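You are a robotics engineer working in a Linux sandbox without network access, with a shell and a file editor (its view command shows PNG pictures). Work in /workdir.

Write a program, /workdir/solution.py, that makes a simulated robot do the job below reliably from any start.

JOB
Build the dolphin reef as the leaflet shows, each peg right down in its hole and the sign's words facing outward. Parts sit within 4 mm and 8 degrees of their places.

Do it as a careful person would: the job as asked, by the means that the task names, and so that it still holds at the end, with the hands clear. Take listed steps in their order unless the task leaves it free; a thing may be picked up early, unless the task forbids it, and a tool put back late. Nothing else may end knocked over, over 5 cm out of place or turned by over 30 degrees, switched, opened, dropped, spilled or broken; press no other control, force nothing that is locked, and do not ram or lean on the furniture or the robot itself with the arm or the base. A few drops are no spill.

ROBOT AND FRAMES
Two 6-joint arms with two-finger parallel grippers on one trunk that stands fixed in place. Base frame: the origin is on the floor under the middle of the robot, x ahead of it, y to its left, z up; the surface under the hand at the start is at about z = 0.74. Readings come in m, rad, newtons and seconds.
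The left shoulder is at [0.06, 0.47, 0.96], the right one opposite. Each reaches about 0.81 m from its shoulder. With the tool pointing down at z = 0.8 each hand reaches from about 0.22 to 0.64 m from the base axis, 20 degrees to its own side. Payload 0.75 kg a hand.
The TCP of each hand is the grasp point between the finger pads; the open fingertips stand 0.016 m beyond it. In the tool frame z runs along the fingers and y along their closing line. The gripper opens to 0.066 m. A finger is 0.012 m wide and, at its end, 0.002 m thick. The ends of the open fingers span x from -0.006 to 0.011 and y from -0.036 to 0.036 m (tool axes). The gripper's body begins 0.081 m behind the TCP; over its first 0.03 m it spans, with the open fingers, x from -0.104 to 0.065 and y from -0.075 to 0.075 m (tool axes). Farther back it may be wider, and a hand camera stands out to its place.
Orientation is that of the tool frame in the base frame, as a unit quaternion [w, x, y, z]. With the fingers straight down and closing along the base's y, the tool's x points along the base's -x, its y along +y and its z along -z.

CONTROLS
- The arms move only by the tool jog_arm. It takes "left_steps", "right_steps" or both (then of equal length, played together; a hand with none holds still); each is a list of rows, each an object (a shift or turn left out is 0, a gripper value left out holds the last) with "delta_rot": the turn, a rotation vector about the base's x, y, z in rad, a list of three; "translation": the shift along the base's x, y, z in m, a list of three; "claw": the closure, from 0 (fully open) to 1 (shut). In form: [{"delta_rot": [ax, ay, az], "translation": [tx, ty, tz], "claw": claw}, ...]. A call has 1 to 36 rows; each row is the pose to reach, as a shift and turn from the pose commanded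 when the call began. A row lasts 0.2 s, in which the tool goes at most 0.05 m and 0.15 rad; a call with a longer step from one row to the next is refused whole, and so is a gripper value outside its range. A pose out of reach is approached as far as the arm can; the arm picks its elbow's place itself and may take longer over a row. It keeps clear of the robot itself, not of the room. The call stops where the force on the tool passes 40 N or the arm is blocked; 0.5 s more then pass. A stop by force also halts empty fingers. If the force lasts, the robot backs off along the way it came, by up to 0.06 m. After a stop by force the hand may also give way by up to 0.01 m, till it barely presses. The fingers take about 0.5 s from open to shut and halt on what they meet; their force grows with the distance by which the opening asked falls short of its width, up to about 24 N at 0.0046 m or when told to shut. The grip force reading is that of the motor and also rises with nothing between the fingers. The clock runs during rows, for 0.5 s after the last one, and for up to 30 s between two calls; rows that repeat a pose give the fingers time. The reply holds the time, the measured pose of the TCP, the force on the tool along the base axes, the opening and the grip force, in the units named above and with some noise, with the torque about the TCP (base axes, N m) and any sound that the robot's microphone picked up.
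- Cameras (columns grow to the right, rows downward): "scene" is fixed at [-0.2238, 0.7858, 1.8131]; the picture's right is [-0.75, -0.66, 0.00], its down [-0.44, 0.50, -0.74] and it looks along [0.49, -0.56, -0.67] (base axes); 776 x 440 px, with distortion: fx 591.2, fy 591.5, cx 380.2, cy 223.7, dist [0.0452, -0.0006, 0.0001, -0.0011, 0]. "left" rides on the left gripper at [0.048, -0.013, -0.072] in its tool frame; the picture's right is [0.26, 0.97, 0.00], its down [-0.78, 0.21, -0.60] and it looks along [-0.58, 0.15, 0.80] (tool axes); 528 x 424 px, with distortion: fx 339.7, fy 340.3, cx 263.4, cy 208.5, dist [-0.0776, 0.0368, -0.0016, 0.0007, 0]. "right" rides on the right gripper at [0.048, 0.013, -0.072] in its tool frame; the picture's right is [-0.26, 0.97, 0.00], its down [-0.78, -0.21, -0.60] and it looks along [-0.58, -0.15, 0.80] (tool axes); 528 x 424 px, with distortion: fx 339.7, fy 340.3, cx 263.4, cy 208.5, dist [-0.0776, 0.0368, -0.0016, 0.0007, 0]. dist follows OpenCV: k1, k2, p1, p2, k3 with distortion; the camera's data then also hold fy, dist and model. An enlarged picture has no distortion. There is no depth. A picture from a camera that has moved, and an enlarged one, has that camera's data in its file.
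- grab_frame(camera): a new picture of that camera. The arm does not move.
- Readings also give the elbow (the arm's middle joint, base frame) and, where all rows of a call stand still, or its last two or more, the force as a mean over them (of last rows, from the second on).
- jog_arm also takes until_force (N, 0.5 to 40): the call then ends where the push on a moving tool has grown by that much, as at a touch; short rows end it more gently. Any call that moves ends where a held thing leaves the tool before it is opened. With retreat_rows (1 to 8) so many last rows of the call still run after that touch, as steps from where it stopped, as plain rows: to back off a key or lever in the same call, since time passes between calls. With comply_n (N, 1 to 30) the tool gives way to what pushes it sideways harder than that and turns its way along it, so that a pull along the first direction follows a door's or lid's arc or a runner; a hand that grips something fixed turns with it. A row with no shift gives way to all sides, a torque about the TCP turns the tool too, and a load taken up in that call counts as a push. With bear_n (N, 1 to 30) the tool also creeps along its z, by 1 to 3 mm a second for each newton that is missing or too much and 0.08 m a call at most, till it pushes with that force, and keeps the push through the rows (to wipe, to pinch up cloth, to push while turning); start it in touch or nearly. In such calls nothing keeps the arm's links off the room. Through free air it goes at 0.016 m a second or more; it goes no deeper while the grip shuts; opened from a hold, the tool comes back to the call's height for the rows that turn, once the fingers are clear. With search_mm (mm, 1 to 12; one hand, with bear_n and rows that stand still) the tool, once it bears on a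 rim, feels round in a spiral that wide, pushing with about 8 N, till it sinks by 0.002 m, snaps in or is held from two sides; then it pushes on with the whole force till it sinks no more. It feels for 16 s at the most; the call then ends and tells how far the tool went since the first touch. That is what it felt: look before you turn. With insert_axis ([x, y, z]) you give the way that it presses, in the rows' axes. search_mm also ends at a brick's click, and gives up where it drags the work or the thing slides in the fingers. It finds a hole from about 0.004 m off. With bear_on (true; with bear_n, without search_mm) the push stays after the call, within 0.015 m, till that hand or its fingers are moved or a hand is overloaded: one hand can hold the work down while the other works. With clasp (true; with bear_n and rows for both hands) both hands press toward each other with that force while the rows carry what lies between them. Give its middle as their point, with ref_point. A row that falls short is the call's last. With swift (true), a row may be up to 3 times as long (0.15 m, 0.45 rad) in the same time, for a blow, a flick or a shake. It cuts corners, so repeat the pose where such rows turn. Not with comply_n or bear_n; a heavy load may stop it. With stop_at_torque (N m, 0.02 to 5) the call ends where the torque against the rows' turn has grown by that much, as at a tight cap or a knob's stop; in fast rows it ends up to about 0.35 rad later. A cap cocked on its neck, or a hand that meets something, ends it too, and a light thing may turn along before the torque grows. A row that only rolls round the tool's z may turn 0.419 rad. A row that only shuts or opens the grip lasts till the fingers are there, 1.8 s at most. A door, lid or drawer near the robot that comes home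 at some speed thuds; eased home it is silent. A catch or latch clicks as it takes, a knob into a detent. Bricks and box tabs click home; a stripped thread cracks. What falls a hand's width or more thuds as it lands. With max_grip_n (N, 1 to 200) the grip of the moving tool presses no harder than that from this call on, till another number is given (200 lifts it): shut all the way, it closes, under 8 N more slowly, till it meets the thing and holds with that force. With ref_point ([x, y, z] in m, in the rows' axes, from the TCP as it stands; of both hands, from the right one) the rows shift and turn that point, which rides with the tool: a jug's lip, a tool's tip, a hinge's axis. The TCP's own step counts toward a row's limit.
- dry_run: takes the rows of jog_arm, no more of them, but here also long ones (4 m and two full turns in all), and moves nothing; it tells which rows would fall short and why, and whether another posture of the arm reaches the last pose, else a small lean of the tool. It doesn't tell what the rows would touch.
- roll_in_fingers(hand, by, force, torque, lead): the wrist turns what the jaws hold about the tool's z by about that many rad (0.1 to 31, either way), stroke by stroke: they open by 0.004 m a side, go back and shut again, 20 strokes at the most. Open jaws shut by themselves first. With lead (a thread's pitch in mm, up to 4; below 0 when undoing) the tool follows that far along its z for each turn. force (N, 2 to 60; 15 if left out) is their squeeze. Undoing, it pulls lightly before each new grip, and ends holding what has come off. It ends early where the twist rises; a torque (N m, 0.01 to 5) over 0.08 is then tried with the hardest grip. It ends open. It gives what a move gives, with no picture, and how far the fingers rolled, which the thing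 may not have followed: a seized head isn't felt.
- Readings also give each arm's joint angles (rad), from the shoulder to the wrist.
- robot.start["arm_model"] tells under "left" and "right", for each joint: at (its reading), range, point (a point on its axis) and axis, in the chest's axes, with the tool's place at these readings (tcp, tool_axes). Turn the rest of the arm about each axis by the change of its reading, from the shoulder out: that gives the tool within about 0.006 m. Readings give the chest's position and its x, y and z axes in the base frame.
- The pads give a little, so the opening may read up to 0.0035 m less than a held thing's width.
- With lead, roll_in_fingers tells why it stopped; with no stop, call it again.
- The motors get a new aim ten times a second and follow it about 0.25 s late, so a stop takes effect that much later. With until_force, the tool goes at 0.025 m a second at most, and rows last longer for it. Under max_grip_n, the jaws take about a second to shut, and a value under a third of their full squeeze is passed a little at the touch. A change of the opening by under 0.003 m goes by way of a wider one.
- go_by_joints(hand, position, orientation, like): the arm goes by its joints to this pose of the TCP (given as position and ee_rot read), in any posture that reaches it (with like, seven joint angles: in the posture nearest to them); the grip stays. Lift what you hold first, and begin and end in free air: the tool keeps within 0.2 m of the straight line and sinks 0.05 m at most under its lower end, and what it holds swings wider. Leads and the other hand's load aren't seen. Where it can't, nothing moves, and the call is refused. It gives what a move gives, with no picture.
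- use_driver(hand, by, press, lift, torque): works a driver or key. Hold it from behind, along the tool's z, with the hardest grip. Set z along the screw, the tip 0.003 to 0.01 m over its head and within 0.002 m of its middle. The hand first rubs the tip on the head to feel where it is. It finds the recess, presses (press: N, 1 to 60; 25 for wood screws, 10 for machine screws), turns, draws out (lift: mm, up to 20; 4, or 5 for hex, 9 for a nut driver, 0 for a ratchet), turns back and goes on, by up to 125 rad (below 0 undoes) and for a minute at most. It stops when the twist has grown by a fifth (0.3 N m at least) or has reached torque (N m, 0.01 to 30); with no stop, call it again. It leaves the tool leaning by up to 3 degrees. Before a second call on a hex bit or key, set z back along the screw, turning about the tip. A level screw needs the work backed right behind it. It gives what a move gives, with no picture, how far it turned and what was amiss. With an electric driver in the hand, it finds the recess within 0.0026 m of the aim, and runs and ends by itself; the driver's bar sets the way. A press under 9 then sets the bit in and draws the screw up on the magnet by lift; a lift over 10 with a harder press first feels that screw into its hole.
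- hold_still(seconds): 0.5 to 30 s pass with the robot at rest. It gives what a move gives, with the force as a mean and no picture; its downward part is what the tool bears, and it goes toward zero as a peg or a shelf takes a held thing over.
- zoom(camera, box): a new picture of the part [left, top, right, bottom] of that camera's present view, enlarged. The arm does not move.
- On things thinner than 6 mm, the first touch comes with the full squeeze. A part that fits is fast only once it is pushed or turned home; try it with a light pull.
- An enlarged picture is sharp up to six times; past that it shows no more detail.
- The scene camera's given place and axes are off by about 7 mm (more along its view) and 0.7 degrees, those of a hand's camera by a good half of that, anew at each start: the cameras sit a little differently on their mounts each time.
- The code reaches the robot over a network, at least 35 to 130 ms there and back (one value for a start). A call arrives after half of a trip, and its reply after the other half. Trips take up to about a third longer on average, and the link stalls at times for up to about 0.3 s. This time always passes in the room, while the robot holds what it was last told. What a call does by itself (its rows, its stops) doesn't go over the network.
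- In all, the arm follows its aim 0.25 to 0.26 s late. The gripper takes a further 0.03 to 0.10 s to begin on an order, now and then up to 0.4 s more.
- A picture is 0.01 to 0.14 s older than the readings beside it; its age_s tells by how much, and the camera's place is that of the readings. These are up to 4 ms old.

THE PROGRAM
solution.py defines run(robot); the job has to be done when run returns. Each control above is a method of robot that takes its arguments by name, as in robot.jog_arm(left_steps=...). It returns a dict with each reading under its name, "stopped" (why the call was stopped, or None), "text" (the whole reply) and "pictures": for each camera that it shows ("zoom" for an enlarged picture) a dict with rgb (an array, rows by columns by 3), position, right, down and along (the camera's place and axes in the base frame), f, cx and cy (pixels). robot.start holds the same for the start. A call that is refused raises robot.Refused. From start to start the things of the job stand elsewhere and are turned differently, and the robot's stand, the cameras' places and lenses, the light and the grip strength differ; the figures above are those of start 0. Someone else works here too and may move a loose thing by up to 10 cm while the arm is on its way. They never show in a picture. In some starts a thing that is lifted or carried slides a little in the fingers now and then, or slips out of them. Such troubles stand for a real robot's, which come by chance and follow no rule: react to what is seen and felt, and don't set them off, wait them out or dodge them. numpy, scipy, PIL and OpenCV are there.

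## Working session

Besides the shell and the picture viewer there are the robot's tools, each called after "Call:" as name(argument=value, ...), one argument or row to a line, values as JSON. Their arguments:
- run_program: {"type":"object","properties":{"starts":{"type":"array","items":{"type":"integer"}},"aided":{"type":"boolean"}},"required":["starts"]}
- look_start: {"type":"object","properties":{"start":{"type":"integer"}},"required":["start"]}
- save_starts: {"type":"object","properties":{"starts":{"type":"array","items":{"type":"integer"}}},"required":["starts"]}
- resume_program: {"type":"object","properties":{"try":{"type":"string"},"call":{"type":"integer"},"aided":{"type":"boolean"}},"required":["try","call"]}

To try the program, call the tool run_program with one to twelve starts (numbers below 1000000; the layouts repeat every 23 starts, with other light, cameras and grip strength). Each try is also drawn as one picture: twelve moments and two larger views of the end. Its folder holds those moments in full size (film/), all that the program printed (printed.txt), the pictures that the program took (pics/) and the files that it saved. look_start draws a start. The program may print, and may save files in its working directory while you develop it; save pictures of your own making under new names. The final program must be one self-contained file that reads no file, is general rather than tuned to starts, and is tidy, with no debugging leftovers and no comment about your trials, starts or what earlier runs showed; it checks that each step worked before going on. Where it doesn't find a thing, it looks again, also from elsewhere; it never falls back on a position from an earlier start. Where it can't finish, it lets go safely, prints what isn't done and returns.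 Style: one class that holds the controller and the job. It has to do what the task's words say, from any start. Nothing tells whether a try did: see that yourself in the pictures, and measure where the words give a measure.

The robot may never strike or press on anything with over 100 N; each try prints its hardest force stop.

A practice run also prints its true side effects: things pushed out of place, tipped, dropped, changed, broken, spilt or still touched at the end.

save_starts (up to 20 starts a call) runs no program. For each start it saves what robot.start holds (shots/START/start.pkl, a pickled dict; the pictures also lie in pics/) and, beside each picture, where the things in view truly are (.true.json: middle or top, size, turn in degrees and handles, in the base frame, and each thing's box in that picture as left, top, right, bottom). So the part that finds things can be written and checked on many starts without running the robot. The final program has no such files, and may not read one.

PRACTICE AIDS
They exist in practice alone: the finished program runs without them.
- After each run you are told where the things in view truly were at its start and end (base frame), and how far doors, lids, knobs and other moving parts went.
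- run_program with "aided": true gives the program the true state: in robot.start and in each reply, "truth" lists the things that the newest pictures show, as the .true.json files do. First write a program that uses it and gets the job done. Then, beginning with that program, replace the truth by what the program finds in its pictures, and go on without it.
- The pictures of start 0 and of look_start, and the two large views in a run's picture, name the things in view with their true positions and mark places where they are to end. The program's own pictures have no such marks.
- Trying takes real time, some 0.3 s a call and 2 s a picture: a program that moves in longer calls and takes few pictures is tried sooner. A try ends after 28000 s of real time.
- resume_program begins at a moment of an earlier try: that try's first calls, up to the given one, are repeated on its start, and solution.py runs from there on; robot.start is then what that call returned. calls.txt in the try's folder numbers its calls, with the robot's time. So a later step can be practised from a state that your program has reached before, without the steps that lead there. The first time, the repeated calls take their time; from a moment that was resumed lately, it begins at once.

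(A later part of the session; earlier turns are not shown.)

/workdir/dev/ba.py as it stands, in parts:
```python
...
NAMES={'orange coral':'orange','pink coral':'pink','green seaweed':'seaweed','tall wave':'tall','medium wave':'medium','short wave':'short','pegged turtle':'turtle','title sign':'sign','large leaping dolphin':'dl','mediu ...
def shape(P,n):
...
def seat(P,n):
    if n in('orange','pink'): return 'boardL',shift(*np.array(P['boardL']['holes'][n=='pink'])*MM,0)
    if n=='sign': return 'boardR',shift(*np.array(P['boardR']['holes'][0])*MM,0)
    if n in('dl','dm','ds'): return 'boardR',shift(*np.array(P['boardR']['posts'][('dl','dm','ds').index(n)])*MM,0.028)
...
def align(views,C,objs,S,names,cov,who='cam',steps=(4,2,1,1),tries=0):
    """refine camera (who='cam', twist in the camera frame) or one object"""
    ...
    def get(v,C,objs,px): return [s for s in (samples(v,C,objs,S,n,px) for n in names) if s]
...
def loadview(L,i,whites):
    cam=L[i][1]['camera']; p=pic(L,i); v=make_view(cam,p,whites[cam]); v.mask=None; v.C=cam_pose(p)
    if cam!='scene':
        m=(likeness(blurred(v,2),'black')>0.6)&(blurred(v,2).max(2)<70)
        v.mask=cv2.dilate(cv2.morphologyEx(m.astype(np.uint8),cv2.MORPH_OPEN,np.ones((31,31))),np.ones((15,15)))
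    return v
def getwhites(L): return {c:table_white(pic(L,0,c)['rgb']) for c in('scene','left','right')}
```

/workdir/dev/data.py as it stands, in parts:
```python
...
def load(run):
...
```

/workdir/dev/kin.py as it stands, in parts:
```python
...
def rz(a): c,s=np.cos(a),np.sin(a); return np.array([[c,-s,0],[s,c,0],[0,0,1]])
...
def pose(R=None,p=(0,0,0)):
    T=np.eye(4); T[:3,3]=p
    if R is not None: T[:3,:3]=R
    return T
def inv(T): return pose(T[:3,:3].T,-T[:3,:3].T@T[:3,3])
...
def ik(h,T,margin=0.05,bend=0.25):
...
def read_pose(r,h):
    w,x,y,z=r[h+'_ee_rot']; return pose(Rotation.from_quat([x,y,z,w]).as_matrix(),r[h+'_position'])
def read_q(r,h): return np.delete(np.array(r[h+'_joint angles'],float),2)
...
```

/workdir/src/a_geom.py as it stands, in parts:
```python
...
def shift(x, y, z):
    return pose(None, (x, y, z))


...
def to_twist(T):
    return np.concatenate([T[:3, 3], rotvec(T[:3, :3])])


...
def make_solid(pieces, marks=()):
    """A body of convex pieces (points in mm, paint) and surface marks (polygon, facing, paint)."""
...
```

```bash
cd /workdir && cat src/a_geom.py src/c_vision.py
```

```text
import itertools
from types import SimpleNamespace

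import cv2
import numpy as np
from scipy.spatial import ConvexHull
from scipy.spatial.transform import Rotation

MM, DEG = 0.001, np.pi / 180
UP = np.array([0.0, 0.0, 1.0])


# ---------------------------------------------------------------- poses

def rx(a):
    c, s = np.cos(a), np.sin(a)
    return np.array([[1, 0, 0], [0, c, -s], [0, s, c]])


def ry(a):
    c, s = np.cos(a), np.sin(a)
    return np.array([[c, 0, s], [0, 1, 0], [-s, 0, c]])


def rz(a):
    c, s = np.cos(a), np.sin(a)
    return np.array([[c, -s, 0], [s, c, 0], [0, 0, 1]])


def rot(vector):
    return cv2.Rodrigues(np.array(vector, float))[0]


def rotvec(R):
    return Rotation.from_matrix(R).as_rotvec()


def norm(v):
    return np.sqrt(np.square(v).sum(-1))


def unit(v):
    v = np.asarray(v, float)
    return v / (norm(v)[..., None] + 1e-12)


def pose(R=None, p=(0, 0, 0)):
    T = np.eye(4)
    T[:3, 3] = p
    if R is not None:
        T[:3, :3] = R
    return T


def shift(x, y, z):
    return pose(None, (x, y, z))


def inv(T):
    return pose(T[:3, :3].T, -T[:3, :3].T @ T[:3, 3])


def apply(T, points):
    return np.asarray(points) @ T[:3, :3].T + T[:3, 3]


def from_twist(twist):
    """The pose of a twist (shift, rotation vector)."""
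    return pose(rot(twist[3:]), twist[:3])


def to_twist(T):
    return np.concatenate([T[:3, 3], rotvec(T[:3, :3])])


def adjoint(T):
    """Carries a small twist from the frame T into T's parent frame."""
    (x, y, z), R = T[:3, 3], T[:3, :3]
    A = np.zeros((6, 6))
    A[:3, :3] = A[3:, 3:] = R
    A[:3, 3:] = np.array([[0, -z, y], [z, 0, -x], [-y, x, 0]]) @ R
    return A


# ---------------------------------------------------------------- solids

def make_solid(pieces, marks=()):
    """A body of convex pieces (points in mm, paint) and surface marks (polygon, facing, paint)."""
    verts, planes, spans, edges = [], [], [], []
    for points, paint in pieces:
        points, first = np.asarray(points, float) * MM, len(verts)
        hull = ConvexHull(points)
        for a, (face, beside) in enumerate(zip(hull.simplices, hull.neighbors)):
            for k, b in enumerate(beside):
                na, nb = hull.equations[a, :3], hull.equations[b, :3]
                if a < b and na @ nb < 1 - 1e-9:
                    edges.append((first + face[k - 1], first + face[k - 2], na, nb, na + nb, paint, False))
        planes.append(np.unique(hull.equations.round(7), axis=0))
        spans.append(slice(first, first + len(points)))
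        verts.extend(points)
    for polygon, facing, paint in marks:
        polygon, first = np.asarray(polygon, float) * MM, len(verts)
        for a in range(len(polygon)):
            b = (a + 1) % len(polygon)
            out = np.cross(polygon[b] - polygon[a], facing)
            out *= np.sign(out @ (polygon[a] - polygon.mean(0)))
            if norm(out) > 3 * MM:
                edges.append((first + a, first + b, facing, facing, out, paint, True))
        verts.extend(polygon)
    verts = np.array(verts)
    centres = np.array([(verts[s].min(0) + verts[s].max(0)) / 2 for s in spans])
    centre = (verts.min(0) + verts.max(0)) / 2
    start, end, face_a, face_b, outward, paint, is_mark = map(np.array, zip(*edges))
    return SimpleNamespace(
        verts=verts, planes=planes, spans=spans, centres=centres, centre=centre,
        radii=np.array([norm(verts[s] - c).max() for s, c in zip(spans, centres)]),
        radius=norm(verts - centre).max(), start=start, end=end, face_a=face_a, face_b=face_b,
        outward=outward, paint=paint, is_mark=is_mark, piece_paints=[p for _, p in pieces])


def ray_depths(solid, eye, rays, grow=0.0):
    """How far each unit ray from the eye runs till it enters the solid (inf where it misses)."""
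    depth = np.full(len(rays), np.inf)
    offsets = solid.centres - eye
    along = rays @ offsets.T
    reach = solid.radii + 2 * max(grow, 0)
    near = (np.square(offsets).sum(1) - along ** 2 < reach ** 2) & (along > -reach)
    for k in np.flatnonzero(near.any(0)):
        rows, planes = np.flatnonzero(near[:, k]), solid.planes[k]
        slope = rays[rows] @ planes[:, :3].T + 1e-13
        t = (grow - planes[:, 3] - planes[:, :3] @ eye) / slope
        enter = np.where(slope < 0, t, 0).max(1)
        leave = np.where(slope > 0, t, np.inf).min(1)
        depth[rows] = np.minimum(depth[rows], np.where(enter < leave, enter, np.inf))
    return depth


def outline(solid, eye, spacing):
    """Points of the silhouette and the marks as seen from the eye: place, outward normal, edge."""
    a, b = solid.verts[solid.start], solid.verts[solid.end]
    sight = unit(eye - a)
    front_a, front_b = (solid.face_a * sight).sum(1), (solid.face_b * sight).sum(1)
    edges = np.flatnonzero(np.where(solid.is_mark, front_a > 0.2, front_a * front_b < 0))
    lengths = norm(np.cross(b[edges] - a[edges], sight[edges])) * np.where(solid.paint[edges] == "hole", 2.5, 1)
    ends = np.cumsum(lengths)
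    stops = np.arange(spacing / 2, lengths.sum(), spacing)
    k = np.minimum(np.searchsorted(ends, stops), len(edges) - 1)
    edge, share = edges[k], 1 - (ends[k] - stops) / lengths[k]
    points = a[edge] + share[:, None] * (b[edge] - a[edge])
    normals = unit(np.cross(b[edge] - a[edge], points - eye))
    normals *= np.sign((normals * solid.outward[edge]).sum(1))[:, None]
    depth = ray_depths(solid, eye, unit(points + 0.25 * MM * normals - eye))
    keep = depth - norm(points - eye) > np.where(solid.is_mark[edge], -2.5 * MM, 12 * MM)
    return points[keep], normals[keep], edge[keep]


def block(x, y, z, bevel=0.0):
    """Corner points of a box between the given limits, its edges bevelled."""
    limits = np.array([x, y, z], float)
    signs = np.array(list(itertools.product((-1, 1), repeat=3)))
    centre, half = limits.mean(1), np.ptp(limits, axis=1) / 2
    if not bevel:
        return centre + signs * half
    return np.vstack([centre + signs * (half - bevel * (1 - axis)) for axis in np.eye(3)])


def rectangle(x, y, z, length, width):
    return [(x + i * length / 2, y + j * width / 2, z) for i, j in ((-1, -1), (1, -1), (1, 1), (-1, 1))]


def slab(points, inward, half, bevel):
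    """Points (x, z) of a plate's outline, drawn out to both of its bevelled faces."""
    rings = [(points, half - bevel), (points + bevel * inward, half)]
    return np.array([[(x, side * y, z) for x, z in ring] for ring, y in rings for side in (-1, 1)])


def peg(length, width):
    return block((-length / 2, length / 2), (-width / 2, width / 2), (-13, 2), 0.8)


def loft(sections, chord, corners=14):
    """Pieces of a tapering body through sections (x, y, z, half chord, half thickness)."""
    sections = np.asarray(sections, float)
    angles = np.arange(corners) * 2 * np.pi / corners
    rings = []
    for (*centre, a, b), tangent in zip(sections, np.gradient(sections[:, :3], axis=0)):
        across = unit(np.cross(tangent, chord))
        rings.append(centre + a * np.outer(np.cos(angles), unit(chord)) + b * np.outer(np.sin(angles), across))
    return [np.vstack(pair) for pair in zip(rings, rings[1:])]


def both_sides(pieces):
    return pieces + [p * (1, -1, 1) for p in pieces]


def wave_shape(height, back, front, stripe, bevel, socket):
    """A wave between its back and front outlines, with two stripes and a socket on top."""
    sides = []
    for line, turn in ((np.array(back, float), 1), (np.array(front, float), -1)):
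        tangent = unit(np.gradient(line, axis=0))
        inward = turn * np.column_stack([tangent[:, 1], -tangent[:, 0]])
        inward[0] = (turn * 0.3, 0)
        sides.append(slab(line, inward, 9, bevel))
    rings = np.concatenate(sides).transpose(1, 0, 2)
    pieces = [(np.vstack(pair), "blue") for pair in zip(rings, rings[1:])] + [(peg(20, 10), "peg")]
    marks = [(rectangle(socket[0], 0, height, socket[1], socket[1]), UP, "hole")]
    line = np.array(stripe, float).reshape(2, -1, 2)
    for a, b in zip(line[:, :-1].reshape(-1, 2), line[:, 1:].reshape(-1, 2)):
        along = unit(b - a)
        wide, a, b = 0.6 * np.array([along[1], -along[0]]), a + 2 * along, b - 2 * along
        for side in (-1, 1):
            corners = [(x, side * 9.1, z) for x, z in (a - wide, a + wide, b + wide, b - wide)]
            marks.append((corners, np.array([0.0, side, 0.0]), "stripe"))
    return pieces, marks


def plant_shape(paint, foot, bevel, branches):
    """A flat plant: a foot and mirrored branches through points (x, z, radius)."""
    circle = np.array([(np.cos(a), np.sin(a)) for a in np.arange(12) * np.pi / 6])
    pieces = [block((-foot[0], foot[0]), (-6, 6), (0, foot[1]), bevel)]
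    for branch in branches:
        discs = [slab((x, z) + r * circle, -circle, 6, bevel).reshape(-1, 3) for x, z, r in branch]
        limbs = [np.vstack(pair) for pair in zip(discs, discs[1:])]
        pieces += limbs + [p * (-1, 1, 1) for p in limbs if branch[-1][0] > 2]
    return [(p, paint) for p in pieces] + [(peg(20, 10), "peg")], []


def dolphin_shape(scale, offset, collar, body, fin, flipper, fluke, chords):
    pieces = loft(body, (0, 1, 0), 20) + loft(fin, (1, 0, 0), 10)
    pieces += both_sides(loft(flipper, (1, *chords[0]), 10) + loft(fluke, (1, *chords[1]), 10))
    pieces = [scale * p + (offset[0], 0, offset[1]) for p in pieces]
    pieces.append(block((-collar[0], collar[0]), (-collar[1], collar[1]), (0, 12), 0.6))
    return [(p, "dolphin") for p in pieces] + [(peg(8, 8), "peg")], []


def turtle_shape(collar, shell, head, flipper, leg, chords):
    pieces = loft(shell, (0, 1, 0), 20) + loft(head, (0, 1, 0), 12)
    pieces += both_sides(loft(flipper, (1, *chords[0]), 10) + loft(leg, (1, *chords[1]), 10))
    pieces.append(block((-collar[0], collar[0]), (-collar[1], collar[1]), (0, 10), 0.6))
    return [(p, "turtle") for p in pieces] + [(peg(8, 8), "peg")], []


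def sign_shape(bevel):
    return [(block((-38, 38), (-4, 4), (0, 26), bevel), "sign"), (peg(40, 6), "peg")], []


def base_shape(rim, bevel, play, holes):
    rim = np.array(rim, float)
    tangent = unit(np.roll(rim, -1, 0) - np.roll(rim, 1, 0))
    inner = rim + bevel * np.column_stack([-tangent[:, 1], tangent[:, 0]])
    levels = ((inner, 0), (rim, -bevel), (rim, bevel - 42), (inner, -42))
    points = [(x, y, z) for ring, z in levels for x, y in ring]
    return [(points, "base")], [(rectangle(x, y, 0, a + play, b + play), UP, "hole") for x, y, a, b in holes]


def board_shape(play, holes, posts=(), post=(10, 10)):
    pieces = [block((-100, 100), (-115, 115), (-20, 0), 0.5)]
    pieces += [block((x - post[0], x + post[0]), (y - post[1], y + post[1]), (-1, 28), 0.5) for x, y in posts]
    marks = [(rectangle(x, y, 0, a + play, b + play), UP, "hole") for x, y, a, b in holes]
    marks += [(rectangle(x, y, 28, 8 + play, 8 + play), UP, "hole") for x, y in posts]
    return [(p, "board") for p in pieces], marks


# ---------------------------------------------------------------- pictures

# Paints in log chroma (red/green, green/blue): hue in degrees, spread across it, least and most saturation.
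PAINTS = {
    "blue": (213, 0.16, 0.30, 2.5), "green": (134, 0.17, 0.28, 2.0), "pink": (-17, 0.15, 0.28, 1.2),
    "orange": (46, 0.11, 0.62, 2.0), "dolphin": (50, 0.10, 0.45, 1.3), "turtle": (54, 0.11, 0.25, 1.2),
    "base": (41, 0.10, 0.18, 1.0), "board": (61, 0.07, 0.18, 0.7), "peg": (57, 0.10, 0.25, 1.0),
    "sign": (72, 0.06, 0.06, 0.27), "black": (0, 0.14, -0.12, 0.12),
}


def table_white(rgb):
    """The colour cast of a picture, from its bright and pale parts."""
    pixels = cv2.blur(rgb, (5, 5))[::4, ::4].reshape(-1, 3) + 1.0
    top = pixels.max(1)
    pale = pixels[(pixels.min(1) > 0.64 * top) & (top >= np.median(top)) & (top < 252)]
    return np.median(pale / pale.mean(1)[:, None], 0) if len(pale) > 50 else np.ones(3)


def make_view(camera, picture, white):
    image = (picture["rgb"] / white).astype(np.float32)
    return SimpleNamespace(camera=camera, image=image, f=picture["f"], blurred={},
                           centre=np.array([picture["cx"], picture["cy"]]) - 0.5,
                           size=np.array(image.shape[1::-1]))


def project(view, points):
    """Pixels of points given in the camera's frame."""
    return view.centre + view.f * points[..., :2] / np.maximum(points[..., 2:], 1e-3)


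def blurred(view, step):
    if step not in view.blurred:
        view.blurred[step] = cv2.GaussianBlur(view.image, (0, 0), 0.25 + 0.45 * step)
    return view.blurred[step]


def likeness(colours, paint):
    """How well colours fit a paint, from 0 to 1."""
    hue, spread, least, most = PAINTS[paint]
    logs = np.log(colours + 6)
    a, b = logs[..., 0] - logs[..., 1], logs[..., 1] - logs[..., 2]
    c, s = np.float32(np.cos(hue * DEG)), np.float32(np.sin(hue * DEG))
    along, across = a * c + b * s, b * c - a * s
    top = np.maximum(np.maximum(colours[..., 0], colours[..., 1]), colours[..., 2])
    beyond = np.maximum(0, np.maximum(least * top / (top + 12) - along, along - most))
    fit = np.exp(-0.5 * (np.square(across / spread) + np.square(beyond / 0.07)))
    return fit / (1 + (top / 95) ** 6) if paint == "black" else fit


def edge_likeness(inside, outside, paint):
    """How well the colours on both sides of an edge fit the border of that paint."""
    if paint in ("hole", "stripe"):
        contrast = np.log((outside.sum(-1) + 30) / (inside.sum(-1) + 30))
        if paint == "hole":
            return np.clip(0.05 + 2.2 * contrast, 0.03, 1)
        return np.clip(-4 * contrast, 0, 1) * (0.2 + 0.8 * likeness(outside, "blue"))
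    return (0.04 + 0.96 * likeness(inside, paint)) * (1 - 0.55 * likeness(outside, paint))


def find_edges(view, pixels, normals, paints, step, count=9):
    """Edges along each pixel's normal, up to count steps away: their offsets and strengths."""
    stops = np.arange(-count - 3, count + 4) * step
    tangents = normals[:, ::-1] * (1, -1)
    line = pixels[:, None] + stops[:, None] * normals[:, None]
    lines = np.concatenate([line + k * step * tangents[:, None] for k in (-1.5, 0, 1.5)]).astype(np.float32)
    colours = cv2.remap(blurred(view, step), lines, None, cv2.INTER_LINEAR, borderMode=cv2.BORDER_REPLICATE)
    left, middle, right = colours.reshape(3, len(pixels), -1, 3)
    profile = (left + middle + right) / 3
    rise = profile[:, 2:] - profile[:, :-2]
    slope = norm(2 * rise - rise.mean(-1, keepdims=True))
    before, here, after = slope[:, 1:-3], slope[:, 2:-2], slope[:, 3:-1]
    offsets = stops[3:-3] + step * np.clip(0.5 * (after - before) / (2 * here - before - after + 1e-6), -1, 1)
    floor = 7 + 0.07 * profile[:, 3:-3].mean(-1)
    strength = here ** 2 / (here ** 2 + floor ** 2 + 3 * np.square(right - left)[:, 3:-3].sum(-1))
    strength *= (here >= before) & (here > after)
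    for paint in set(paints):
        rows, k = paints == paint, 1 if paint == "stripe" else 2
        strength[rows] *= edge_likeness(profile[rows, 3 - k:-3 - k], profile[rows, 3 + k:k - 3], paint)
    return offsets, strength


def edge_maps(view, paint, step):
    """For 12 outward directions, how much each place of the shrunk picture looks like the paint's border."""
    if (paint, step) not in view.blurred:
        image = cv2.resize(blurred(view, step), None, fx=1 / step, fy=1 / step, interpolation=cv2.INTER_LINEAR)
        size, maps = image.shape[1::-1], []
        moved = [cv2.warpAffine(image, np.array([[1, 0, -1.2 * np.cos(a)], [0, 1, -1.2 * np.sin(a)]]), size,
                                borderMode=cv2.BORDER_REPLICATE) for a in np.arange(12) * np.pi / 6]
        change = [np.square(moved[k] - moved[k - 6]) @ np.ones(3, np.float32) for k in range(6)]
        floor = np.square(8 + 0.1 * image[..., 1])
        for k in range(12):
            strength = change[k % 6] / (change[k % 6] + floor + 2 * change[(k + 3) % 6])
            strength = cv2.dilate(strength * edge_likeness(moved[k - 6], moved[k], paint), np.ones((3, 3)))
            maps.append(cv2.GaussianBlur(strength, (0, 0), 1.0))
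        view.blurred[paint, step] = np.array(maps)
    return view.blurred[paint, step]


def shift_scores(view, pixels, normals, paints, step, count):
    """Mean border likeness of an outline for every shift of up to count steps each way."""
    scores = np.zeros((2 * count + 1, 2 * count + 1), np.float32)
    cells = np.round((pixels + 0.5) / step - 0.5).astype(int) - count
    turns = np.round(np.arctan2(normals[:, 1], normals[:, 0]) * 6 / np.pi).astype(int) % 12
    for (u, v), turn, paint in zip(cells.tolist(), turns.tolist(), paints.tolist()):
        patch = edge_maps(view, paint, step)[turn, max(v, 0):max(v + len(scores), 0), max(u, 0):max(u + len(scores), 0)]
        top, left = max(-v, 0), max(-u, 0)
        scores[top:top + patch.shape[0], left:left + patch.shape[1]] += patch - 0.15
    return 0.15 + scores / max(len(pixels), 1)


def pixel_gradients(view, T, points, normals):
    """Pixels and pixel normals of outline points, and how a twist of the body moves them along the normals."""
    seen, out = apply(T, points), normals @ T[:3, :3].T
    flat = norm(out[:, :2])[:, None]
    gain = view.f / np.maximum(seen[:, 2:], 1e-3) / flat
    return project(view, seen), out[:, :2] / flat, gain * np.hstack([normals, np.cross(points, normals)])


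def match_edges(offsets, strength, expected, width):
    """The likeliest edge near each expected offset: how far off it lies and how sure it is."""
    weights = strength * np.exp(-0.5 * np.square((offsets - expected[:, None]) / width))
    sharp = weights ** 2
    return (sharp * offsets).sum(1) / (sharp.sum(1) + 1e-12) - expected, weights.max(1)
```

Call:
run_program(
  starts=[3,12],
  aided=true,
)

```text
start 3: the program ran to its end; ended at 303 s after 317 calls; force stops 0; side effects: none; picture: runs/008_start3/film.png
truly, at the start (base frame, m): orange coral middle [0.434, 0.335, 0.779], turned -89.0 degrees; pink coral middle [0.435, 0.235, 0.774], turned -89.0 degrees; green seaweed middle [0.582, 0.457, 0.781], turned 136.0 degrees; tall wave middle [0.628, 0.481, 0.78], turned 91.0 degrees; medium wave middle [0.669, 0.191, 0.792], turned 0.0 degrees; short wave middle [0.688, 0.298, 0.775], turned 122.0 degrees; pegged turtle middle [0.717, -0.271, 0.759], turned -108.0 degrees; title sign middle [0.437, -0.316, 0.766], turned -81.0 degrees; large leaping dolphin middle [0.618, -0.337, 0.804], turned -81.0 degrees; medium leaping dolphin middle [0.526, -0.3, 0.802], turned -81.0 degrees; small leaping dolphin middle [0.546, -0.428, 0.798], turned -81.0 degrees; reef base middle [0.548, -0.008, 0.761], turned -90.0 degrees; drying board middle [0.519, 0.287, 0.75], turned -89.0 degrees; drying board middle [0.53, -0.36, 0.764], turned -81.0 degrees
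truly, at the end (base frame, m): orange coral middle [0.434, 0.335, 0.779], turned -89.0 degrees; pink coral middle [0.435, 0.235, 0.774], turned -89.0 degrees; tall wave middle [0.628, 0.481, 0.78], turned 91.0 degrees; medium wave middle [0.669, 0.191, 0.792], turned 0.0 degrees; short wave middle [0.688, 0.298, 0.775], turned 122.0 degrees; pegged turtle middle [0.717, -0.271, 0.759], turned -108.0 degrees; title sign middle [0.437, -0.316, 0.766], turned -81.0 degrees; large leaping dolphin middle [0.618, -0.337, 0.804], turned -81.0 degrees; medium leaping dolphin middle [0.526, -0.3, 0.802], turned -81.0 degrees; small leaping dolphin middle [0.546, -0.428, 0.798], turned -81.0 degrees; reef base middle [0.548, -0.008, 0.761], turned -90.0 degrees; drying board middle [0.519, 0.287, 0.75], turned -89.0 degrees; drying board middle [0.53, -0.36, 0.764], turned -81.0 degrees
[ 0.54895181  0.7908118   0.98943908  0.46937597  1.12943998 -1.17544848]
time_s: 9.1
left_position: [0.3977, 0.7043, 1.0809]
left_ee_rot: [0.107, -0.294, 0.95, 0.024]
left_force: [9.3, 7.2, 4.2]
left_wrist_torque: [-0.15, 0.24, -0.01]
left_opening: 0.0661
left_finger_force: 0.2
left_joint angles: [-0.616, 0.03, 0.0, 1.482, 0.021, 1.414, -0.019]
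left_elbow: [0.1161, 0.5097, 1.2581]
right_position: [0.5249, -0.0926, 0.8813]
right_ee_rot: [0.16, -0.684, 0.69, 0.174]
right_force: [-18.3, -12.2, 0.0]
right_wrist_torque: [-0.21, 0.22, 0.16]
right_opening: 0.0661
right_finger_force: 0.0
right_joint angles: [0.548, 0.798, 0.0, 1.002, 0.457, 1.136, -1.166]
right_elbow: [0.2791, -0.337, 1.1269]
chest position: [0.0002, -0.0001, 0.96]
chest axes: [[1.0, 0.0, 0.0], [0.0, 1.0, 0.0], [0.0, 0.0, 1.0]]
real 324.8971173763275

start 12: the program ran to its end; ended at 317 s after 316 calls; force stops 0; side effects: none; picture: runs/008_start12/film.png
truly, at the start (base frame, m): orange coral middle [0.443, 0.279, 0.779], turned -86.0 degrees; pink coral middle [0.45, 0.179, 0.774], turned -86.0 degrees; green seaweed middle [0.507, 0.412, 0.781], turned 76.0 degrees; tall wave middle [0.409, 0.411, 0.809], turned -37.0 degrees; medium wave middle [0.702, 0.33, 0.792], turned 101.0 degrees; short wave middle [0.677, 0.156, 0.775], turned -72.0 degrees; pegged turtle middle [0.478, -0.504, 0.759], turned 112.0 degrees; title sign middle [0.525, -0.371, 0.766], turned -83.0 degrees; large leaping dolphin middle [0.705, -0.399, 0.804], turned -83.0 degrees; medium leaping dolphin middle [0.615, -0.359, 0.802], turned -83.0 degrees; small leaping dolphin middle [0.629, -0.488, 0.798], turned -83.0 degrees; reef base middle [0.548, -0.058, 0.761], turned -90.0 degrees; drying board middle [0.532, 0.236, 0.75], turned -86.0 degrees
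truly, at the end (base frame, m): orange coral middle [0.443, 0.279, 0.779], turned -86.0 degrees; pink coral middle [0.45, 0.179, 0.774], turned -86.0 degrees; green seaweed middle [0.507, 0.412, 0.781], turned 76.0 degrees; tall wave middle [0.409, 0.411, 0.809], turned -37.0 degrees; medium wave middle [0.702, 0.33, 0.792], turned 101.0 degrees; short wave middle [0.677, 0.156, 0.775], turned -72.0 degrees; pegged turtle middle [0.478, -0.504, 0.759], turned 112.0 degrees; title sign middle [0.525, -0.371, 0.766], turned -83.0 degrees; large leaping dolphin middle [0.705, -0.399, 0.804], turned -83.0 degrees; medium leaping dolphin middle [0.615, -0.359, 0.802], turned -83.0 degrees; small leaping dolphin middle [0.629, -0.488, 0.798], turned -83.0 degrees; reef base middle [0.548, -0.058, 0.761], turned -90.0 degrees; drying board middle [0.532, 0.236, 0.75], turned -86.0 degrees
[ 0.46750121  0.69117507  1.17358011  0.50328402  1.09160418 -1.29737488]
time_s: 9.9
left_position: [0.3988, 0.7004, 1.0834]
left_ee_rot: [0.105, -0.294, 0.95, 0.021]
left_force: [10.5, 6.5, 4.1]
left_wrist_torque: [-0.15, 0.26, 0.04]
left_opening: 0.0659
left_finger_force: 0.0
left_joint angles: [-0.609, 0.028, 0.0, 1.475, 0.023, 1.426, -0.009]
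left_elbow: [0.116, 0.5091, 1.2581]
right_position: [0.5248, -0.1432, 0.883]
right_ee_rot: [0.163, -0.683, 0.69, 0.176]
right_force: [-16.6, -9.6, 0.7]
right_wrist_torque: [-0.19, 0.22, 0.15]
right_opening: 0.0659
right_finger_force: 0.1
right_joint angles: [0.464, 0.693, 0.0, 1.192, 0.496, 1.094, -1.292]
right_elbow: [0.2721, -0.364, 1.1528]
chest position: [-0.0002, 0.0, 0.96]
chest axes: [[1.0, 0.0, 0.0], [0.0, 1.0, 0.0], [0.0, 0.0, 1.0]]
real 335.51660108566284
```

```bash
cd /workdir && cat dev/ba.py dev/ba_init.py dev/ba_run.py dev/data.py dev/armerr.py; cat dev/params.json | head -c 200
```

```text
import sys,json,copy,pickle,time,os; sys.path.insert(0,'/workdir/dev')
from kin import cam_pose,read_pose,read_q,fk
from data import *
for f in ('a_geom','c_vision'): exec(open(f'/workdir/src/{f}.py').read())
NAMES={'orange coral':'orange','pink coral':'pink','green seaweed':'seaweed','tall wave':'tall','medium wave':'medium','short wave':'short','pegged turtle':'turtle','title sign':'sign','large leaping dolphin':'dl','medium leaping dolphin':'dm','small leaping dolphin':'ds','reef base':'base','drying board L':'boardL','drying board R':'boardR'}
def shape(P,n):
    p=P[n]
    if n in('short','medium','tall'): return wave_shape({'short':58,'medium':92,'tall':125}[n],**p)
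    if n in('orange','pink','seaweed'): return plant_shape({'seaweed':'green'}.get(n,n),**p)
    if n in('dl','dm','ds'): return dolphin_shape(**p,**P['dolphin'])
    if n=='turtle': return turtle_shape(**p)
    if n=='sign': return sign_shape(**p)
    if n=='base': return base_shape(p['rim'],p['bevel'],p['play'],[(*h,*s) for h,s in zip(p['holes'],[(20,10)]*6+[(8,8),(40,6)])])
    if n=='boardL': return board_shape(p['play'],[(*h,20,10) for h in p['holes']])
    if n=='boardR': return board_shape(p['play'],[(*h,*s) for h,s in zip(p['holes'],[(40,6),(8,8)])],p['posts'],p['post'])
def verts(P,n):
    a,b=shape(P,n); return np.vstack([np.asarray(x[0],float) for x in list(a)+list(b)])*MM
def leaves(x,path=()):
    if isinstance(x,dict): return [l for k in x for l in leaves(x[k],path+(k,))]
    if isinstance(x,list): return [l for k in range(len(x)) for l in leaves(x[k],path+(k,))]
    return [path]
def pget(P,path):
    for k in path: P=P[k]
    return P
def pset(P,path,v): pget(P,path[:-1])[path[-1]]=float(v)
def seat(P,n):
    if n in('orange','pink'): return 'boardL',shift(*np.array(P['boardL']['holes'][n=='pink'])*MM,0)
    if n=='sign': return 'boardR',shift(*np.array(P['boardR']['holes'][0])*MM,0)
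    if n in('dl','dm','ds'): return 'boardR',shift(*np.array(P['boardR']['posts'][('dl','dm','ds').index(n)])*MM,0.028)
def samples(view,C,objs,S,n,px=5,grow=1.0):
    T=inv(C)@objs[n]; s=S[n]; c=apply(T,s.centre)
    if c[2]<0.03: return None
    if np.any(np.abs(project(view,c)-view.size/2)>view.size/2+1.5*view.f*s.radius/c[2]): return None
    eye=inv(T)[:3,3]; X,N,E=outline(s,eye,max(px*c[2]/view.f,0.0008)*(2 if s.radius>0.12 else 1))
    if not len(X): return None
    U,n2,J=pixel_gradients(view,T,X,N); k=np.all((U>4)&(U<view.size-5),1)&(apply(T,X)[:,2]>0.03)
    if view.mask is not None: k[k]=view.mask[U[k,1].astype(int),U[k,0].astype(int)]==0
    for m in objs:
        if m==n or not k.any(): continue
        M=inv(objs[m])@objs[n]; e=apply(M,eye); Y=apply(M,X[k])
        big=S[m].radius>0.12
        k[k]=ray_depths(S[m],e,unit(Y-e),(-0.3 if big else grow)*MM)>norm(Y-e)
    if k.sum()<8: return None
    return SimpleNamespace(X=X[k],N=N[k],E=E[k],U=U[k],n2=n2[k],J=J[k],paint=s.paint[E[k]],T=T,name=n,z=c[2])
def draw(view,C,objs,S,scale=1,only=None):
    im=cv2.resize(np.clip(view.image[:,:,::-1],0,255).astype(np.uint8),None,fx=scale,fy=scale,interpolation=cv2.INTER_CUBIC)
    for n in only or objs:
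        s=samples(view,C,objs,S,n,px=3/scale)
        if s is None: continue
        for u in (s.U+0.5)*scale-0.5: im[int(round(u[1])),int(round(u[0]))]=(0,255,0) if n!='seaweed' else (0,0,255)
    return im
def align(views,C,objs,S,names,cov,who='cam',steps=(4,2,1,1),tries=0):
    """refine camera (who='cam', twist in the camera frame) or one object"""
    objs=dict(objs); rng=np.random.default_rng(0)
    def get(v,C,objs,px): return [s for s in (samples(v,C,objs,S,n,px) for n in names) if s]
    if tries:
        v=views[0]; best=(-1,)
        for t in range(tries):
            xi=rng.multivariate_normal(np.zeros(6),cov)*(t>0); C1=C@from_twist(xi) if who=='cam' else C; o1=objs if who=='cam' else {**objs,who:objs[who]@from_twist(xi)}
            if t==0: ss=get(v,C,objs,12)
            if not ss: break
            G=[pixel_gradients(v,inv(C1)@o1[s.name],s.X,s.N) for s in ss]
            U=np.vstack([g[0] for g in G]); back=(np.vstack([s.U for s in ss])-U).mean(0)
            sc=shift_scores(v,U+back,np.vstack([g[1] for g in G]),np.concatenate([s.paint for s in ss]),steps[0],30)
            j,i=np.unravel_index(sc.argmax(),sc.shape)
            if sc.max()>best[0]: best=(sc.max(),xi,back+(np.array([i,j])-30)*steps[0],G)
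        if best[0]>0:
            _,xi,d,G=best
            J=np.vstack([g[2]@(-adjoint(inv(s.T)) if who=='cam' else np.eye(6)) for g,s in zip(G,ss)]); r=np.vstack([g[1] for g in G])@d
            xi=xi+np.linalg.solve(np.eye(6)+cov@J.T@J/100,cov@J.T@r/100)
        else: xi=np.zeros(6)
    else: xi=np.zeros(6)
    C0,O0=C,objs.get(who); q=0
    for step in steps:
        if who=='cam': C=C0@from_twist(xi)
        else: objs[who]=O0@from_twist(xi)
        M=[]
        for v in views:
            for s in get(v,C,objs,6): M.append((s.J@(-adjoint(inv(s.T)) if who=='cam' else np.eye(6)),*find_edges(v,s.U,s.n2,s.paint,step)))
        if not M: break
        J,off,st=[np.vstack(x) for x in zip(*M)]; x0=xi.copy()
        for w in (4,3,2.5,2,1.5,1.5):
            r,wt=match_edges(off,st,J@(xi-x0),w*step); q=wt.mean(); wt=wt**2/(3*step)**2
            H=J.T@(J*wt[:,None]); xi=np.linalg.solve(np.eye(6)+cov@H,cov@(J.T@(wt*r)+H@xi))
    return (C0@from_twist(xi) if who=='cam' else O0@from_twist(xi)),q
def loadview(L,i,whites):
    cam=L[i][1]['camera']; p=pic(L,i); v=make_view(cam,p,whites[cam]); v.mask=None; v.C=cam_pose(p)
    if cam!='scene':
        m=(likeness(blurred(v,2),'black')>0.6)&(blurred(v,2).max(2)<70)
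        v.mask=cv2.dilate(cv2.morphologyEx(m.astype(np.uint8),cv2.MORPH_OPEN,np.ones((31,31))),np.ones((15,15)))
    return v
def getwhites(L): return {c:table_white(pic(L,0,c)['rgb']) for c in('scene','left','right')}
from ba import *
P=json.load(open('dev/params.json')); S={n:make_solid(*shape(P,n)) for n in NAMES.values()}
for n,s in S.items(): print(n,len(s.verts),len(s.start),(np.ptp(s.verts,axis=0)*1000).round(1),end='; ')
D={}
for R in ['004_start1']+['005_start%d'%s for s in [0,3,4,8,11,15,18,20]]+['006_start%d'%s for s in (4,7,8)]:
    L=load(R); W=getwhites(L); T={}
    for _,_,r in L:
        for t in r.get('truth',[]):
            n=t['name']+((' L' if t['centre'][1]>0 else ' R') if t['name']=='drying board' else '')
            if n in NAMES: T[NAMES[n]]=t
    objs={n:pose(rz(t['yaw']*DEG),t['centre'])@shift(*-S[n].centre) for n,t in T.items() if t['tilt']==0}
    if 'boardR' not in objs: objs['boardR']=objs['sign']@shift(.059,.085,0)
    if 'boardL' not in objs: objs['boardL']=objs['pink']@shift(-.05,.085,0)
    for n in objs: objs[n][2,3]={'base':.782,'boardL':.76,'boardR':.76}.get(n,.753)
    for n in list(objs):
        if seat(P,n): objs[n]=objs[seat(P,n)[0]]@seat(P,n)[1]
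    groups={}; k=0
    for i,(name,kw,r) in enumerate(L):
        if name=='jog_arm': k=i
        if name=='zoom': groups.setdefault('scene' if kw['camera']=='scene' else k,[]).append(i)
    cams={}; t0=time.time(); truth=copy.deepcopy(objs)
    for g,ii in groups.items():
        if R[:3]=='004' and len(ii)==9: continue
        vs=[loadview(L,i,W) for i in ii]; C=vs[0].C
        if g=='scene':
            cov=np.diag([.007,.007,.012,.012,.012,.012])**2
            C,q=align(vs[:1],C,objs,S,['base'],cov,tries=3); C,q=align(vs,C,objs,S,list(objs),cov,steps=(3,2,1))
        else:
            cov=np.diag([.008,.008,.008,.05,.05,.06])**2
            C,q=align(vs,C,objs,S,list(objs),cov,tries=25,steps=(3,4,3,2,1))
        cams[g]=dict(C=C,ii=ii,q=q,C0=vs[0].C)
    print(R,' '.join('%s:%.2f'%(g,c['q']) for g,c in cams.items()),time.time()-t0,flush=True)
    D[R]=dict(objs=objs,cams=cams,truth=truth)
pickle.dump(D,open('dev/ba.pkl','wb'))
from ba import *
P=json.load(open('dev/params.json')); D=pickle.load(open('dev/ba.pkl','rb'))
paths=leaves(P)
fixed=lambda p: (p[0] in('dm',)) or (p[0]=='boardL' and p[1]=='holes') or (p[1] in('body','fin','shell','head') and p[3]==1) or (p[1] in('back','front') and p[2]==0 and p[3]==1)
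paths=[p for p in paths if not fixed(p)]
LOGS={R:load(R) for R in D}; WH={R:getwhites(L) for R,L in LOGS.items()}
ONLY=os.environ.get('ONLY','').split(',') if os.environ.get('ONLY') else None
if ONLY: paths=[p for p in paths if p[0] in ONLY]
for step,width in [tuple(map(float,a.split(','))) for a in sys.argv[1:]]:
    step=int(step); t0=time.time()
    S={n:make_solid(*shape(P,n)) for n in NAMES.values()}; dV={}
    for n in S:
        ids=[k for k,p in enumerate(paths) if p[0]==n or (p[0]=='dolphin' and n in('dl','dm','ds'))]; G=[]
        for k in ids:
            v=pget(P,paths[k]); pset(P,paths[k],v+1e-4); G.append((verts(P,n)-S[n].verts)/1e-4); pset(P,paths[k],v)
        dV[n]=(ids,np.array(G).transpose(1,2,0) if ids else np.zeros((len(S[n].verts),3,0)))
    off=len(paths)+2; ix={}
    for R,d in D.items():
        for n in d['objs']: ix[R,n]=off; off+=6
        for g,c in d['cams'].items(): ix[R,'c',g]=off; off+=6
    H=np.zeros((off,off)); b=np.zeros(off); stat={n:[] for n in S}
    def add(cols,J,r,w):
        cols=np.array(cols); H[np.ix_(cols,cols)]+=J.T@(J*w[:,None]); b[cols]+=J.T@(w*r)
    rg=lambda k:list(range(ix[k],ix[k]+6))
    for R,d in D.items():
        for g,c in d['cams'].items():
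            qs=[]
            for i in c['ii']:
                v=loadview(LOGS[R],i,WH[R])
                for n in d['objs']:
                    s=samples(v,c['C'],d['objs'],S,n,4)
                    if s is None: continue
                    mmpx=s.z/v.f*1000; st=max(1,int(round(step*min(1,0.3/mmpx))))
                    o,stg=find_edges(v,s.U,s.n2,s.paint,st); r,w=match_edges(o,stg,np.zeros(len(o)),width*st)
                    if mmpx<0.5: stat[n].append(np.column_stack([r*mmpx,w]))
                    qs+=list(w)
                    so=S[n]; A,B=so.start[s.E],so.end[s.E]; t=(norm(s.X-so.verts[A])/norm(so.verts[B]-so.verts[A]))[:,None,None]
                    ids,G=dV[n]; Js=np.einsum('ij,ijk->ik',s.J[:,:3],G[A]*(1-t)+G[B]*t)
                    if n.startswith('b'): w=w*np.where(s.X[:,2]<-0.015,0.3,1)
                    add(ids+[len(paths),len(paths)+1]+rg((R,n))+rg((R,'c',g)),np.hstack([Js,s.n2,s.J,-s.J@adjoint(inv(s.T))]),r,w**2/(4*(0.5**2+(0.12/mmpx)**2)))
            c['q']=np.mean(qs)
            add(rg((R,'c',g)),np.eye(6),to_twist(inv(c['C'])@c['C0']),1/np.array([.01]*3+[.015 if g=='scene' else .06]*3)**2)
        for n,O in d['objs'].items():
            if seat(P,n):
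                par,loc=seat(P,n); key=('posts',('dl','dm','ds').index(n)) if n[0]=='d' else ('holes',int(n=='pink'))
                cols=[paths.index((par,*key,k)) for k in(0,1) if (par,*key,k) in paths]
                add(rg((R,n))+rg((R,par))+cols,np.hstack([np.eye(6),-adjoint(inv(loc)),-np.eye(6)[:,:len(cols)]*MM]),to_twist(inv(O)@d['objs'][par]@loc),1/np.array([1e-4,1e-4,2e-5,.002,.002,.002])**2)
            else:
                k=3 if n=='turtle' or n=='boardR' else 1
                add(rg((R,n)),np.eye(6),to_twist(inv(O)@d['truth'][n]),1/np.array([7e-4*k,7e-4*k,3e-5,.0005,.0005,.007])**2)
    damp=np.array([0.02 if p[1]=='scale' else 0.1 if p[1]=='chords' else 0.5 for p in paths]+[0.5,0.5]); H[range(len(damp)),range(len(damp))]+=1/damp**2
    x=np.linalg.solve(H,b)
    for k,p in enumerate(paths): pset(P,p,pget(P,p)+np.clip(x[k],-1,1))
    for k,p in enumerate(paths):
        if p[0] in('dolphin','turtle') and len(p)==4 and p[1]!='chords' and p[3]>=3: pset(P,p,max(pget(P,p),0.3))
        if p[1]=='bevel': pset(P,p,max(pget(P,p),0.2))
    for R,d in D.items():
        for n in d['objs']: d['objs'][n]=d['objs'][n]@from_twist(x[rg((R,n))])
        for g,c in d['cams'].items(): c['C']=c['C']@from_twist(x[rg((R,'c',g))])
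    o=''
    for n,s in stat.items():
        s=np.vstack(s); o+=' %s %.2f/%.2f'%(n[:3],np.sqrt((s[:,0]**2*s[:,1]).sum()/s[:,1].sum()),s[:,1].mean())
    print(step,width,o,'pp',x[len(paths):len(paths)+2].round(2),'%.0fs'%(time.time()-t0),flush=True)
    json.dump(P,open('dev/params.json','w')); pickle.dump(D,open('dev/ba.pkl','wb'))
import pickle,glob,json,os,numpy as np,cv2
def load(run):
    if not run.startswith('runs') and not run.startswith('/'): run='runs/'+run
    log=pickle.load(open(run+'/log.pkl','rb'))
    fs=[f for f in sorted(glob.glob(run+'/pics/*.png'),key=lambda f:int(os.path.basename(f).split('_')[0])) if not os.path.basename(f).startswith('000')]
    k=0
    for c,p in log[0][2]['pictures'].items(): p['file']=f'{run}/pics/000_{c}.png'
    for n,kw,r in log[1:]:
        for c,p in r['pictures'].items():
            p['file']=fs[k] if k<len(fs) else None; k+=1
    return log
def pic(log,i,c=None):
    P=log[i][2]['pictures']; p=dict(P[c] if c else list(P.values())[0])
    p['rgb']=cv2.imread(p['file'])[:,:,::-1].copy(); return p
from ba import *
np.set_printoptions(precision=1,suppress=True,linewidth=200)
D=pickle.load(open('dev/ba.pkl','rb')); out=[]
for R,d in D.items():
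    L=load(R)
    for g,c in d['cams'].items():
        if g=='scene': continue
        h=L[c['ii'][0]][1]['camera']; r=L[g][2]; T=read_pose(r,h); M=inv(T)@c['C0']
        prev=[x[2] for x in L[:g] if 'left_position' in x[2]]; q=read_q(r,h)
        dirn=np.zeros(6)
        for p in prev[::-1]:
            dq=q-read_q(p,h); dirn=np.where((dirn==0)&(np.abs(dq)>0.02),np.sign(dq),dirn)
        out.append((R,h,q,c['C0'],c['C'],M,dirn,c['q']))
pickle.dump(out,open('dev/armerr.pkl','wb'))
for h in('left','right'):
    Ms=[o[5] for o in out if o[1]==h]; print(h,np.round(np.median([to_twist(m) for m in Ms],0),5).tolist(),np.std([to_twist(m) for m in Ms],0)*1000)
for R,h,q,C0,C,M,dirn,qq in out:
    if R=='006_start4' and h=='right':
        T0=C0@inv(M);T=C@inv(M); print(q,dirn,(T[:3,3]-T0[:3,3])*1000,rotvec(T0[:3,:3].T@T[:3,:3])/DEG)
{"short": {"back": [[-28.05338797292831, 0], [-22.294623332256073, 6.119289413068187], [-17.541238044239748, 14.636935699217661], [-15.009247731474405, 23.774656771212708], [-14.295342343612504, 32.01
```

```bash
cd /workdir && cat > dev/s4.py <<'E'
from ba import *
np.set_printoptions(precision=1,suppress=True,linewidth=200)
P=json.load(open('dev/params.json')); S={n:make_solid(*shape(P,n)) for n in NAMES.values()}
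OUT={}
for R in ['008_start3','008_start12']:
    L=load(R); W=getwhites(L); T={}; idx,_=pickle.load(open(f'runs/{R}/idx.pkl','rb'))
    for _,_,r in L:
        for t in r.get('truth',[]):
            n=t['name']+((' L' if t['centre'][1]>0 else ' R') if t['name']=='drying board' else '')
            if n in NAMES: T[NAMES[n]]=t
    objs={n:pose(rz(t['yaw']*DEG),t['centre'])@shift(*-S[n].centre) for n,t in T.items() if t['tilt']==0}
    for n in objs: objs[n][2,3]={'base':.782,'boardL':.76,'boardR':.76}.get(n,.753)
    for n in list(objs):
        if seat(P,n): objs[n]=objs[seat(P,n)[0]]@seat(P,n)[1]
    out=[]; E=None
    for tag,i,q in idx:
        if tag not in 'AB': continue
        rec=dict(tag=tag,i=i,qc=q,q=read_q(L[i][2],'right'),F=np.array(L[i][2]['right_force']),M=np.array(L[i][2]['right_wrist_torque']),T=read_pose(L[i][2],'right'))
        if L[i+1][0]=='zoom':
            v=loadview(L,i+1,W); cov=np.diag([.008,.008,.008,.05,.05,.06])**2
            if E is None or tag=='B': C,qq=align([v],v.C if E is None else v.C@E,objs,S,['base'],cov,tries=25,steps=(3,4,3,2,1,1))
            else: C,qq=align([v],v.C@E,objs,S,['base'],cov,steps=(3,2,1,1))
            E=inv(v.C)@C; rec.update(C0=v.C,C=C,qq=qq)
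        out.append(rec)
    OUT[R]=(out,objs)
pickle.dump(OUT,open('dev/s4.pkl','wb'))
E
OMP_NUM_THREADS=1 python3 dev/s4.py; cat > dev/s4b.py <<'E'
from ba import *
from kin import ik
np.set_printoptions(precision=0,suppress=True,linewidth=200)
OUT=pickle.load(open('dev/s4.pkl','rb'))
out,objs=OUT['008_start3']; A=[o for o in out if o['tag']=='A']; q0=A[0]['qc']; M=inv(A[0]['T'])@A[0]['C0']
for j in range(6):
    S=A[1+20*j:21+20*j]
    print('joint',j,'cmd ',np.array([o['qc'][j]-q0[j] for o in S])*1000)
    print('        read',np.array([o['q'][j]-q0[j] for o in S])*1000)
    print('   true-read',np.array([min(ik('right',o['C']@inv(M)),key=lambda q:abs(q-q0).max())[j]-o['q'][j] for o in S if 'C' in o])*1000)
    print('   others',(S[0]['q']-q0)*1000,(S[-1]['q']-q0)*1000, S[-1]['F'])
for o in out:
    if o['tag']=='B': print(o['qc']*100,(o['q']-o['qc'])*1000,o['F'],round(o['qq'],2),to_twist(inv(o['C0']@inv(M))@o['C']@inv(M))*1000)
E
OMP_NUM_THREADS=1 python3 dev/s4b.py
```

```text
joint 0 cmd  [  6.  12.  18.  24.  30.  24.  18.  12.   6.   0.  -6. -12. -18. -24. -30. -24. -18. -12.  -6.   0.]
        read [  1.   8.  13.  23.  27.  27.  20.  15.   8.   3.  -3. -10. -15. -20. -27. -27. -22. -17.  -6.  -3.]
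   true-read [-1.  0. -1.  0. -1. -1. -1. -2. -0. -1.]
   others [ 1.  8. 11. -3.  4.  0.] [-3. 15.  6. -5.  5.  2.] [-15. -10.  -1.]
joint 1 cmd  [  6.  12.  18.  24.  30.  24.  18.  12.   6.   0.  -6. -12. -18. -24. -30. -24. -18. -12.  -6.   0.]
        read [15. 17. 24. 33. 40. 40. 40. 40. 40. 40. 40. 38. 36. 26. 19. 19. 17. 17. 17. 17.]
   true-read [-19. -20. -22. -21. -22. -22. -22. -20. -19. -20.]
   others [-3. 15.  6. -5.  5.  2.] [-1. 17.  8. -1. -0. -5.] [-9. -4.  0.]
joint 2 cmd  [  6.  12.  18.  24.  30.  24.  18.  12.   6.   0.  -6. -12. -18. -24. -30. -24. -18. -12.  -6.   0.]
        read [  8.  15.  16.  23.  27.  27.  25.  27.  18.  16.  15.   4.  -6. -12. -20. -19. -19.  -8.  -5.  -1.]
   true-read [39. 38. 38. 40. 41. 39. 40. 38. 39. 39.]
   others [-1. 17.  8. -1. -0. -5.] [ 1. 19. -1. -1. -2. -7.] [9. 6. 2.]
joint 3 cmd  [ 15.  30.  45.  60.  75.  60.  45.  30.  15.   0. -15. -30. -45. -60. -75. -60. -45. -30. -15.   0.]
        read [  4.  25.  35.  55.  63.  65.  42.  28.  11.   4. -19. -27. -47. -66. -75. -73. -48. -33. -22.  -8.]
   true-read [46. 47. 48. 47. 44. 45. 44. 45. 44. 45.]
   others [-1. 19.  1.  4. -2. -1.] [ 1. 21.  4. -8.  4.  0.] [10.  5.  3.]
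joint 4 cmd  [ 15.  30.  45.  60.  75.  60.  45.  30.  15.   0. -15. -30. -45. -60. -75. -60. -45. -30. -15.   0.]
        read [ 14.  18.  42.  51.  72.  68.  53.  35.  18.   4. -14. -15. -31. -45. -66. -64. -47. -28. -24.   2.]
   true-read [-68. -68. -70. -68. -69. -66. -66. -66. -65. -65.]
   others [ 1. 21.  8. -6. 14. -1.] [ 1. 21.  4. -6.  2.  0.] [1. 1. 1.]
joint 5 cmd  [ 15.  30.  45.  60.  75.  60.  45.  30.  15.   0. -15. -30. -45. -60. -75. -60. -45. -30. -15.   0.]
        read [  2.  23.  41.  49.  74.  65.  48.  32.  14.  -3. -12. -29. -47. -55. -71. -61. -47. -33. -17.  -7.]
   true-read [-75. -75. -76. -76. -76. -76. -75. -74. -74. -75.]
   others [-1. 21.  4. -3.  2.  2.] [ 1. 21.  9. -5. -2. -7.] [-2. -1. -0.]
[ 78.  81.  84.   0. 117. 147.] [-4. 12.  4.  4.  8. -5.] [-19. -21.  -3.] 0.83 [  1.   4.  -1. -38.  18. -43.]
[ 76.  44. 122.  -0. 124. -34.] [ 3. 46. -6. -0.  0.  1.] [13. 15.  1.] 0.77 [ -9.   2.  -2. -13. -53. -45.]
[ 51.  32. 142.  26. 111. -98.] [ 3. 43. -5. -9.  5.  8.] [17.  9.  2.] 0.78 [ -8.  -2.  -2.  23. -53. -44.]
[ 79.  64. 108.   7. 112.  57.] [-4.  5. 18. -0.  1. -3.] [-14. -16.  -2.] 0.85 [ -3.   6.  -1. -41. -31. -43.]
[ 76.  28. 168.   8.  72. -19.] [ 6. 35.  5. -9.  3.  9.] [12. 12. -2.] 0.79 [ -8.   2.  -2.  -8. -54. -35.]
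[  68.   44.  139.   -4.   86. -114.] [ 5.  5. 17. -8. -0. 12.] [-14. -12.  -3.] 0.78 [ -7.  -3.  -1.  33. -45. -36.]
[  75.   65.  112.  -10.   86. -285.] [-5. 12.  9.  6.  2. -3.] [-16. -15.  -3.] 0.8 [  1.  -5.  -1.  38.  22. -36.]
[ 92.  60. 108. -11. 114.  77.] [-4. 52. 10.  2.  2. -8.] [-1. -1. -8.] 0.79 [ -2.   6.  -1. -44. -17. -43.]
[ 62.  67. 104.  43. 110. 144.] [ 3.  7. 12. -5. -2. -4.] [3. 3. 4.] 0.78 [  1.   4.  -1. -41.  12. -44.]
[ 85.  29. 158.  -5.  87.  -4.] [-3. 40.  5.  1. -3.  7.] [12. 13. -0.] 0.77 [ -8.   3.  -2. -19. -49. -37.]
[ 79.  48. 146.  -3.  51. 246.] [ 4.  6. 11. -1.  8.  3.] [-9. -8.  2.] 0.82 [  3.   1.  -1. -11.  28. -30.]
[ 62.  42. 164.  56.  37. 283.] [ 2. 40.  7.  1. -2. -6.] [14. 10. -3.] 0.79 [  4.   1.  -2.   0.  37. -31.]
[ 86.  27. 172.  -0.  44. 201.] [-3. 41. -2. -1.  2. 10.] [10. 12. -3.] 0.83 [  1.   4.  -2. -27.  23. -28.]
[ 83.  35. 179.   3.  22. 134.] [  4.   7.  -3. -16.   6.  26.] [2. 3. 6.] 0.85 [ -4.   6.  -3. -36.  -9. -25.]
[ 73.  60. 111.   8.  88. 269.] [ 5.  5. 15. -4. -5. -3.] [-16. -13.  -3.] 0.78 [  3.  -1.  -1.   8.  39. -36.]
[ 63.   9. 180.  10.  79. -73.] [ 6. 32.  2. -4.  4. 10.] [13.  9.  1.] 0.75 [ -9.  -1.  -3.  16. -48. -31.]
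[  64.   49.  140.    8.   77. -161.] [-2.  6. 21. -0. -2.  6.] [-13. -10.  -0.] 0.78 [ -5.  -5.  -1.  47. -26. -34.]
[ 75.  54. 135.  21.  70. 166.] [-3.  4. 14.  1. -2. -1.] [-10. -11.  -1.] 0.83 [  0.   5.  -2. -32.  18. -32.]
[ 86.  33. 139.   2. 106.  93.] [-2. 42. -3.  3. -1. -2.] [10. 12. -0.] 0.78 [ -2.   7.  -2. -43.  -9. -38.]
[  79.   72.  102.  -13.  101. -174.] [ 4.  6. 16. -3.  4.  7.] [-16. -16.  -0.] 0.79 [ -6.  -6.  -1.  46. -24. -41.]
[ 89.  62. 118. -15. 103.  91.] [-3. 48. -4.  4.  2. -9.] [11. 11. -4.] 0.81 [ -2.   6.  -1. -41. -13. -38.]
[ 79.  29. 162.  -5.  82.  -0.] [ 5. 40. -3. -1.  6.  7.] [12. 13. -0.] 0.8 [ -7.   3.  -2. -18. -49. -36.]
```

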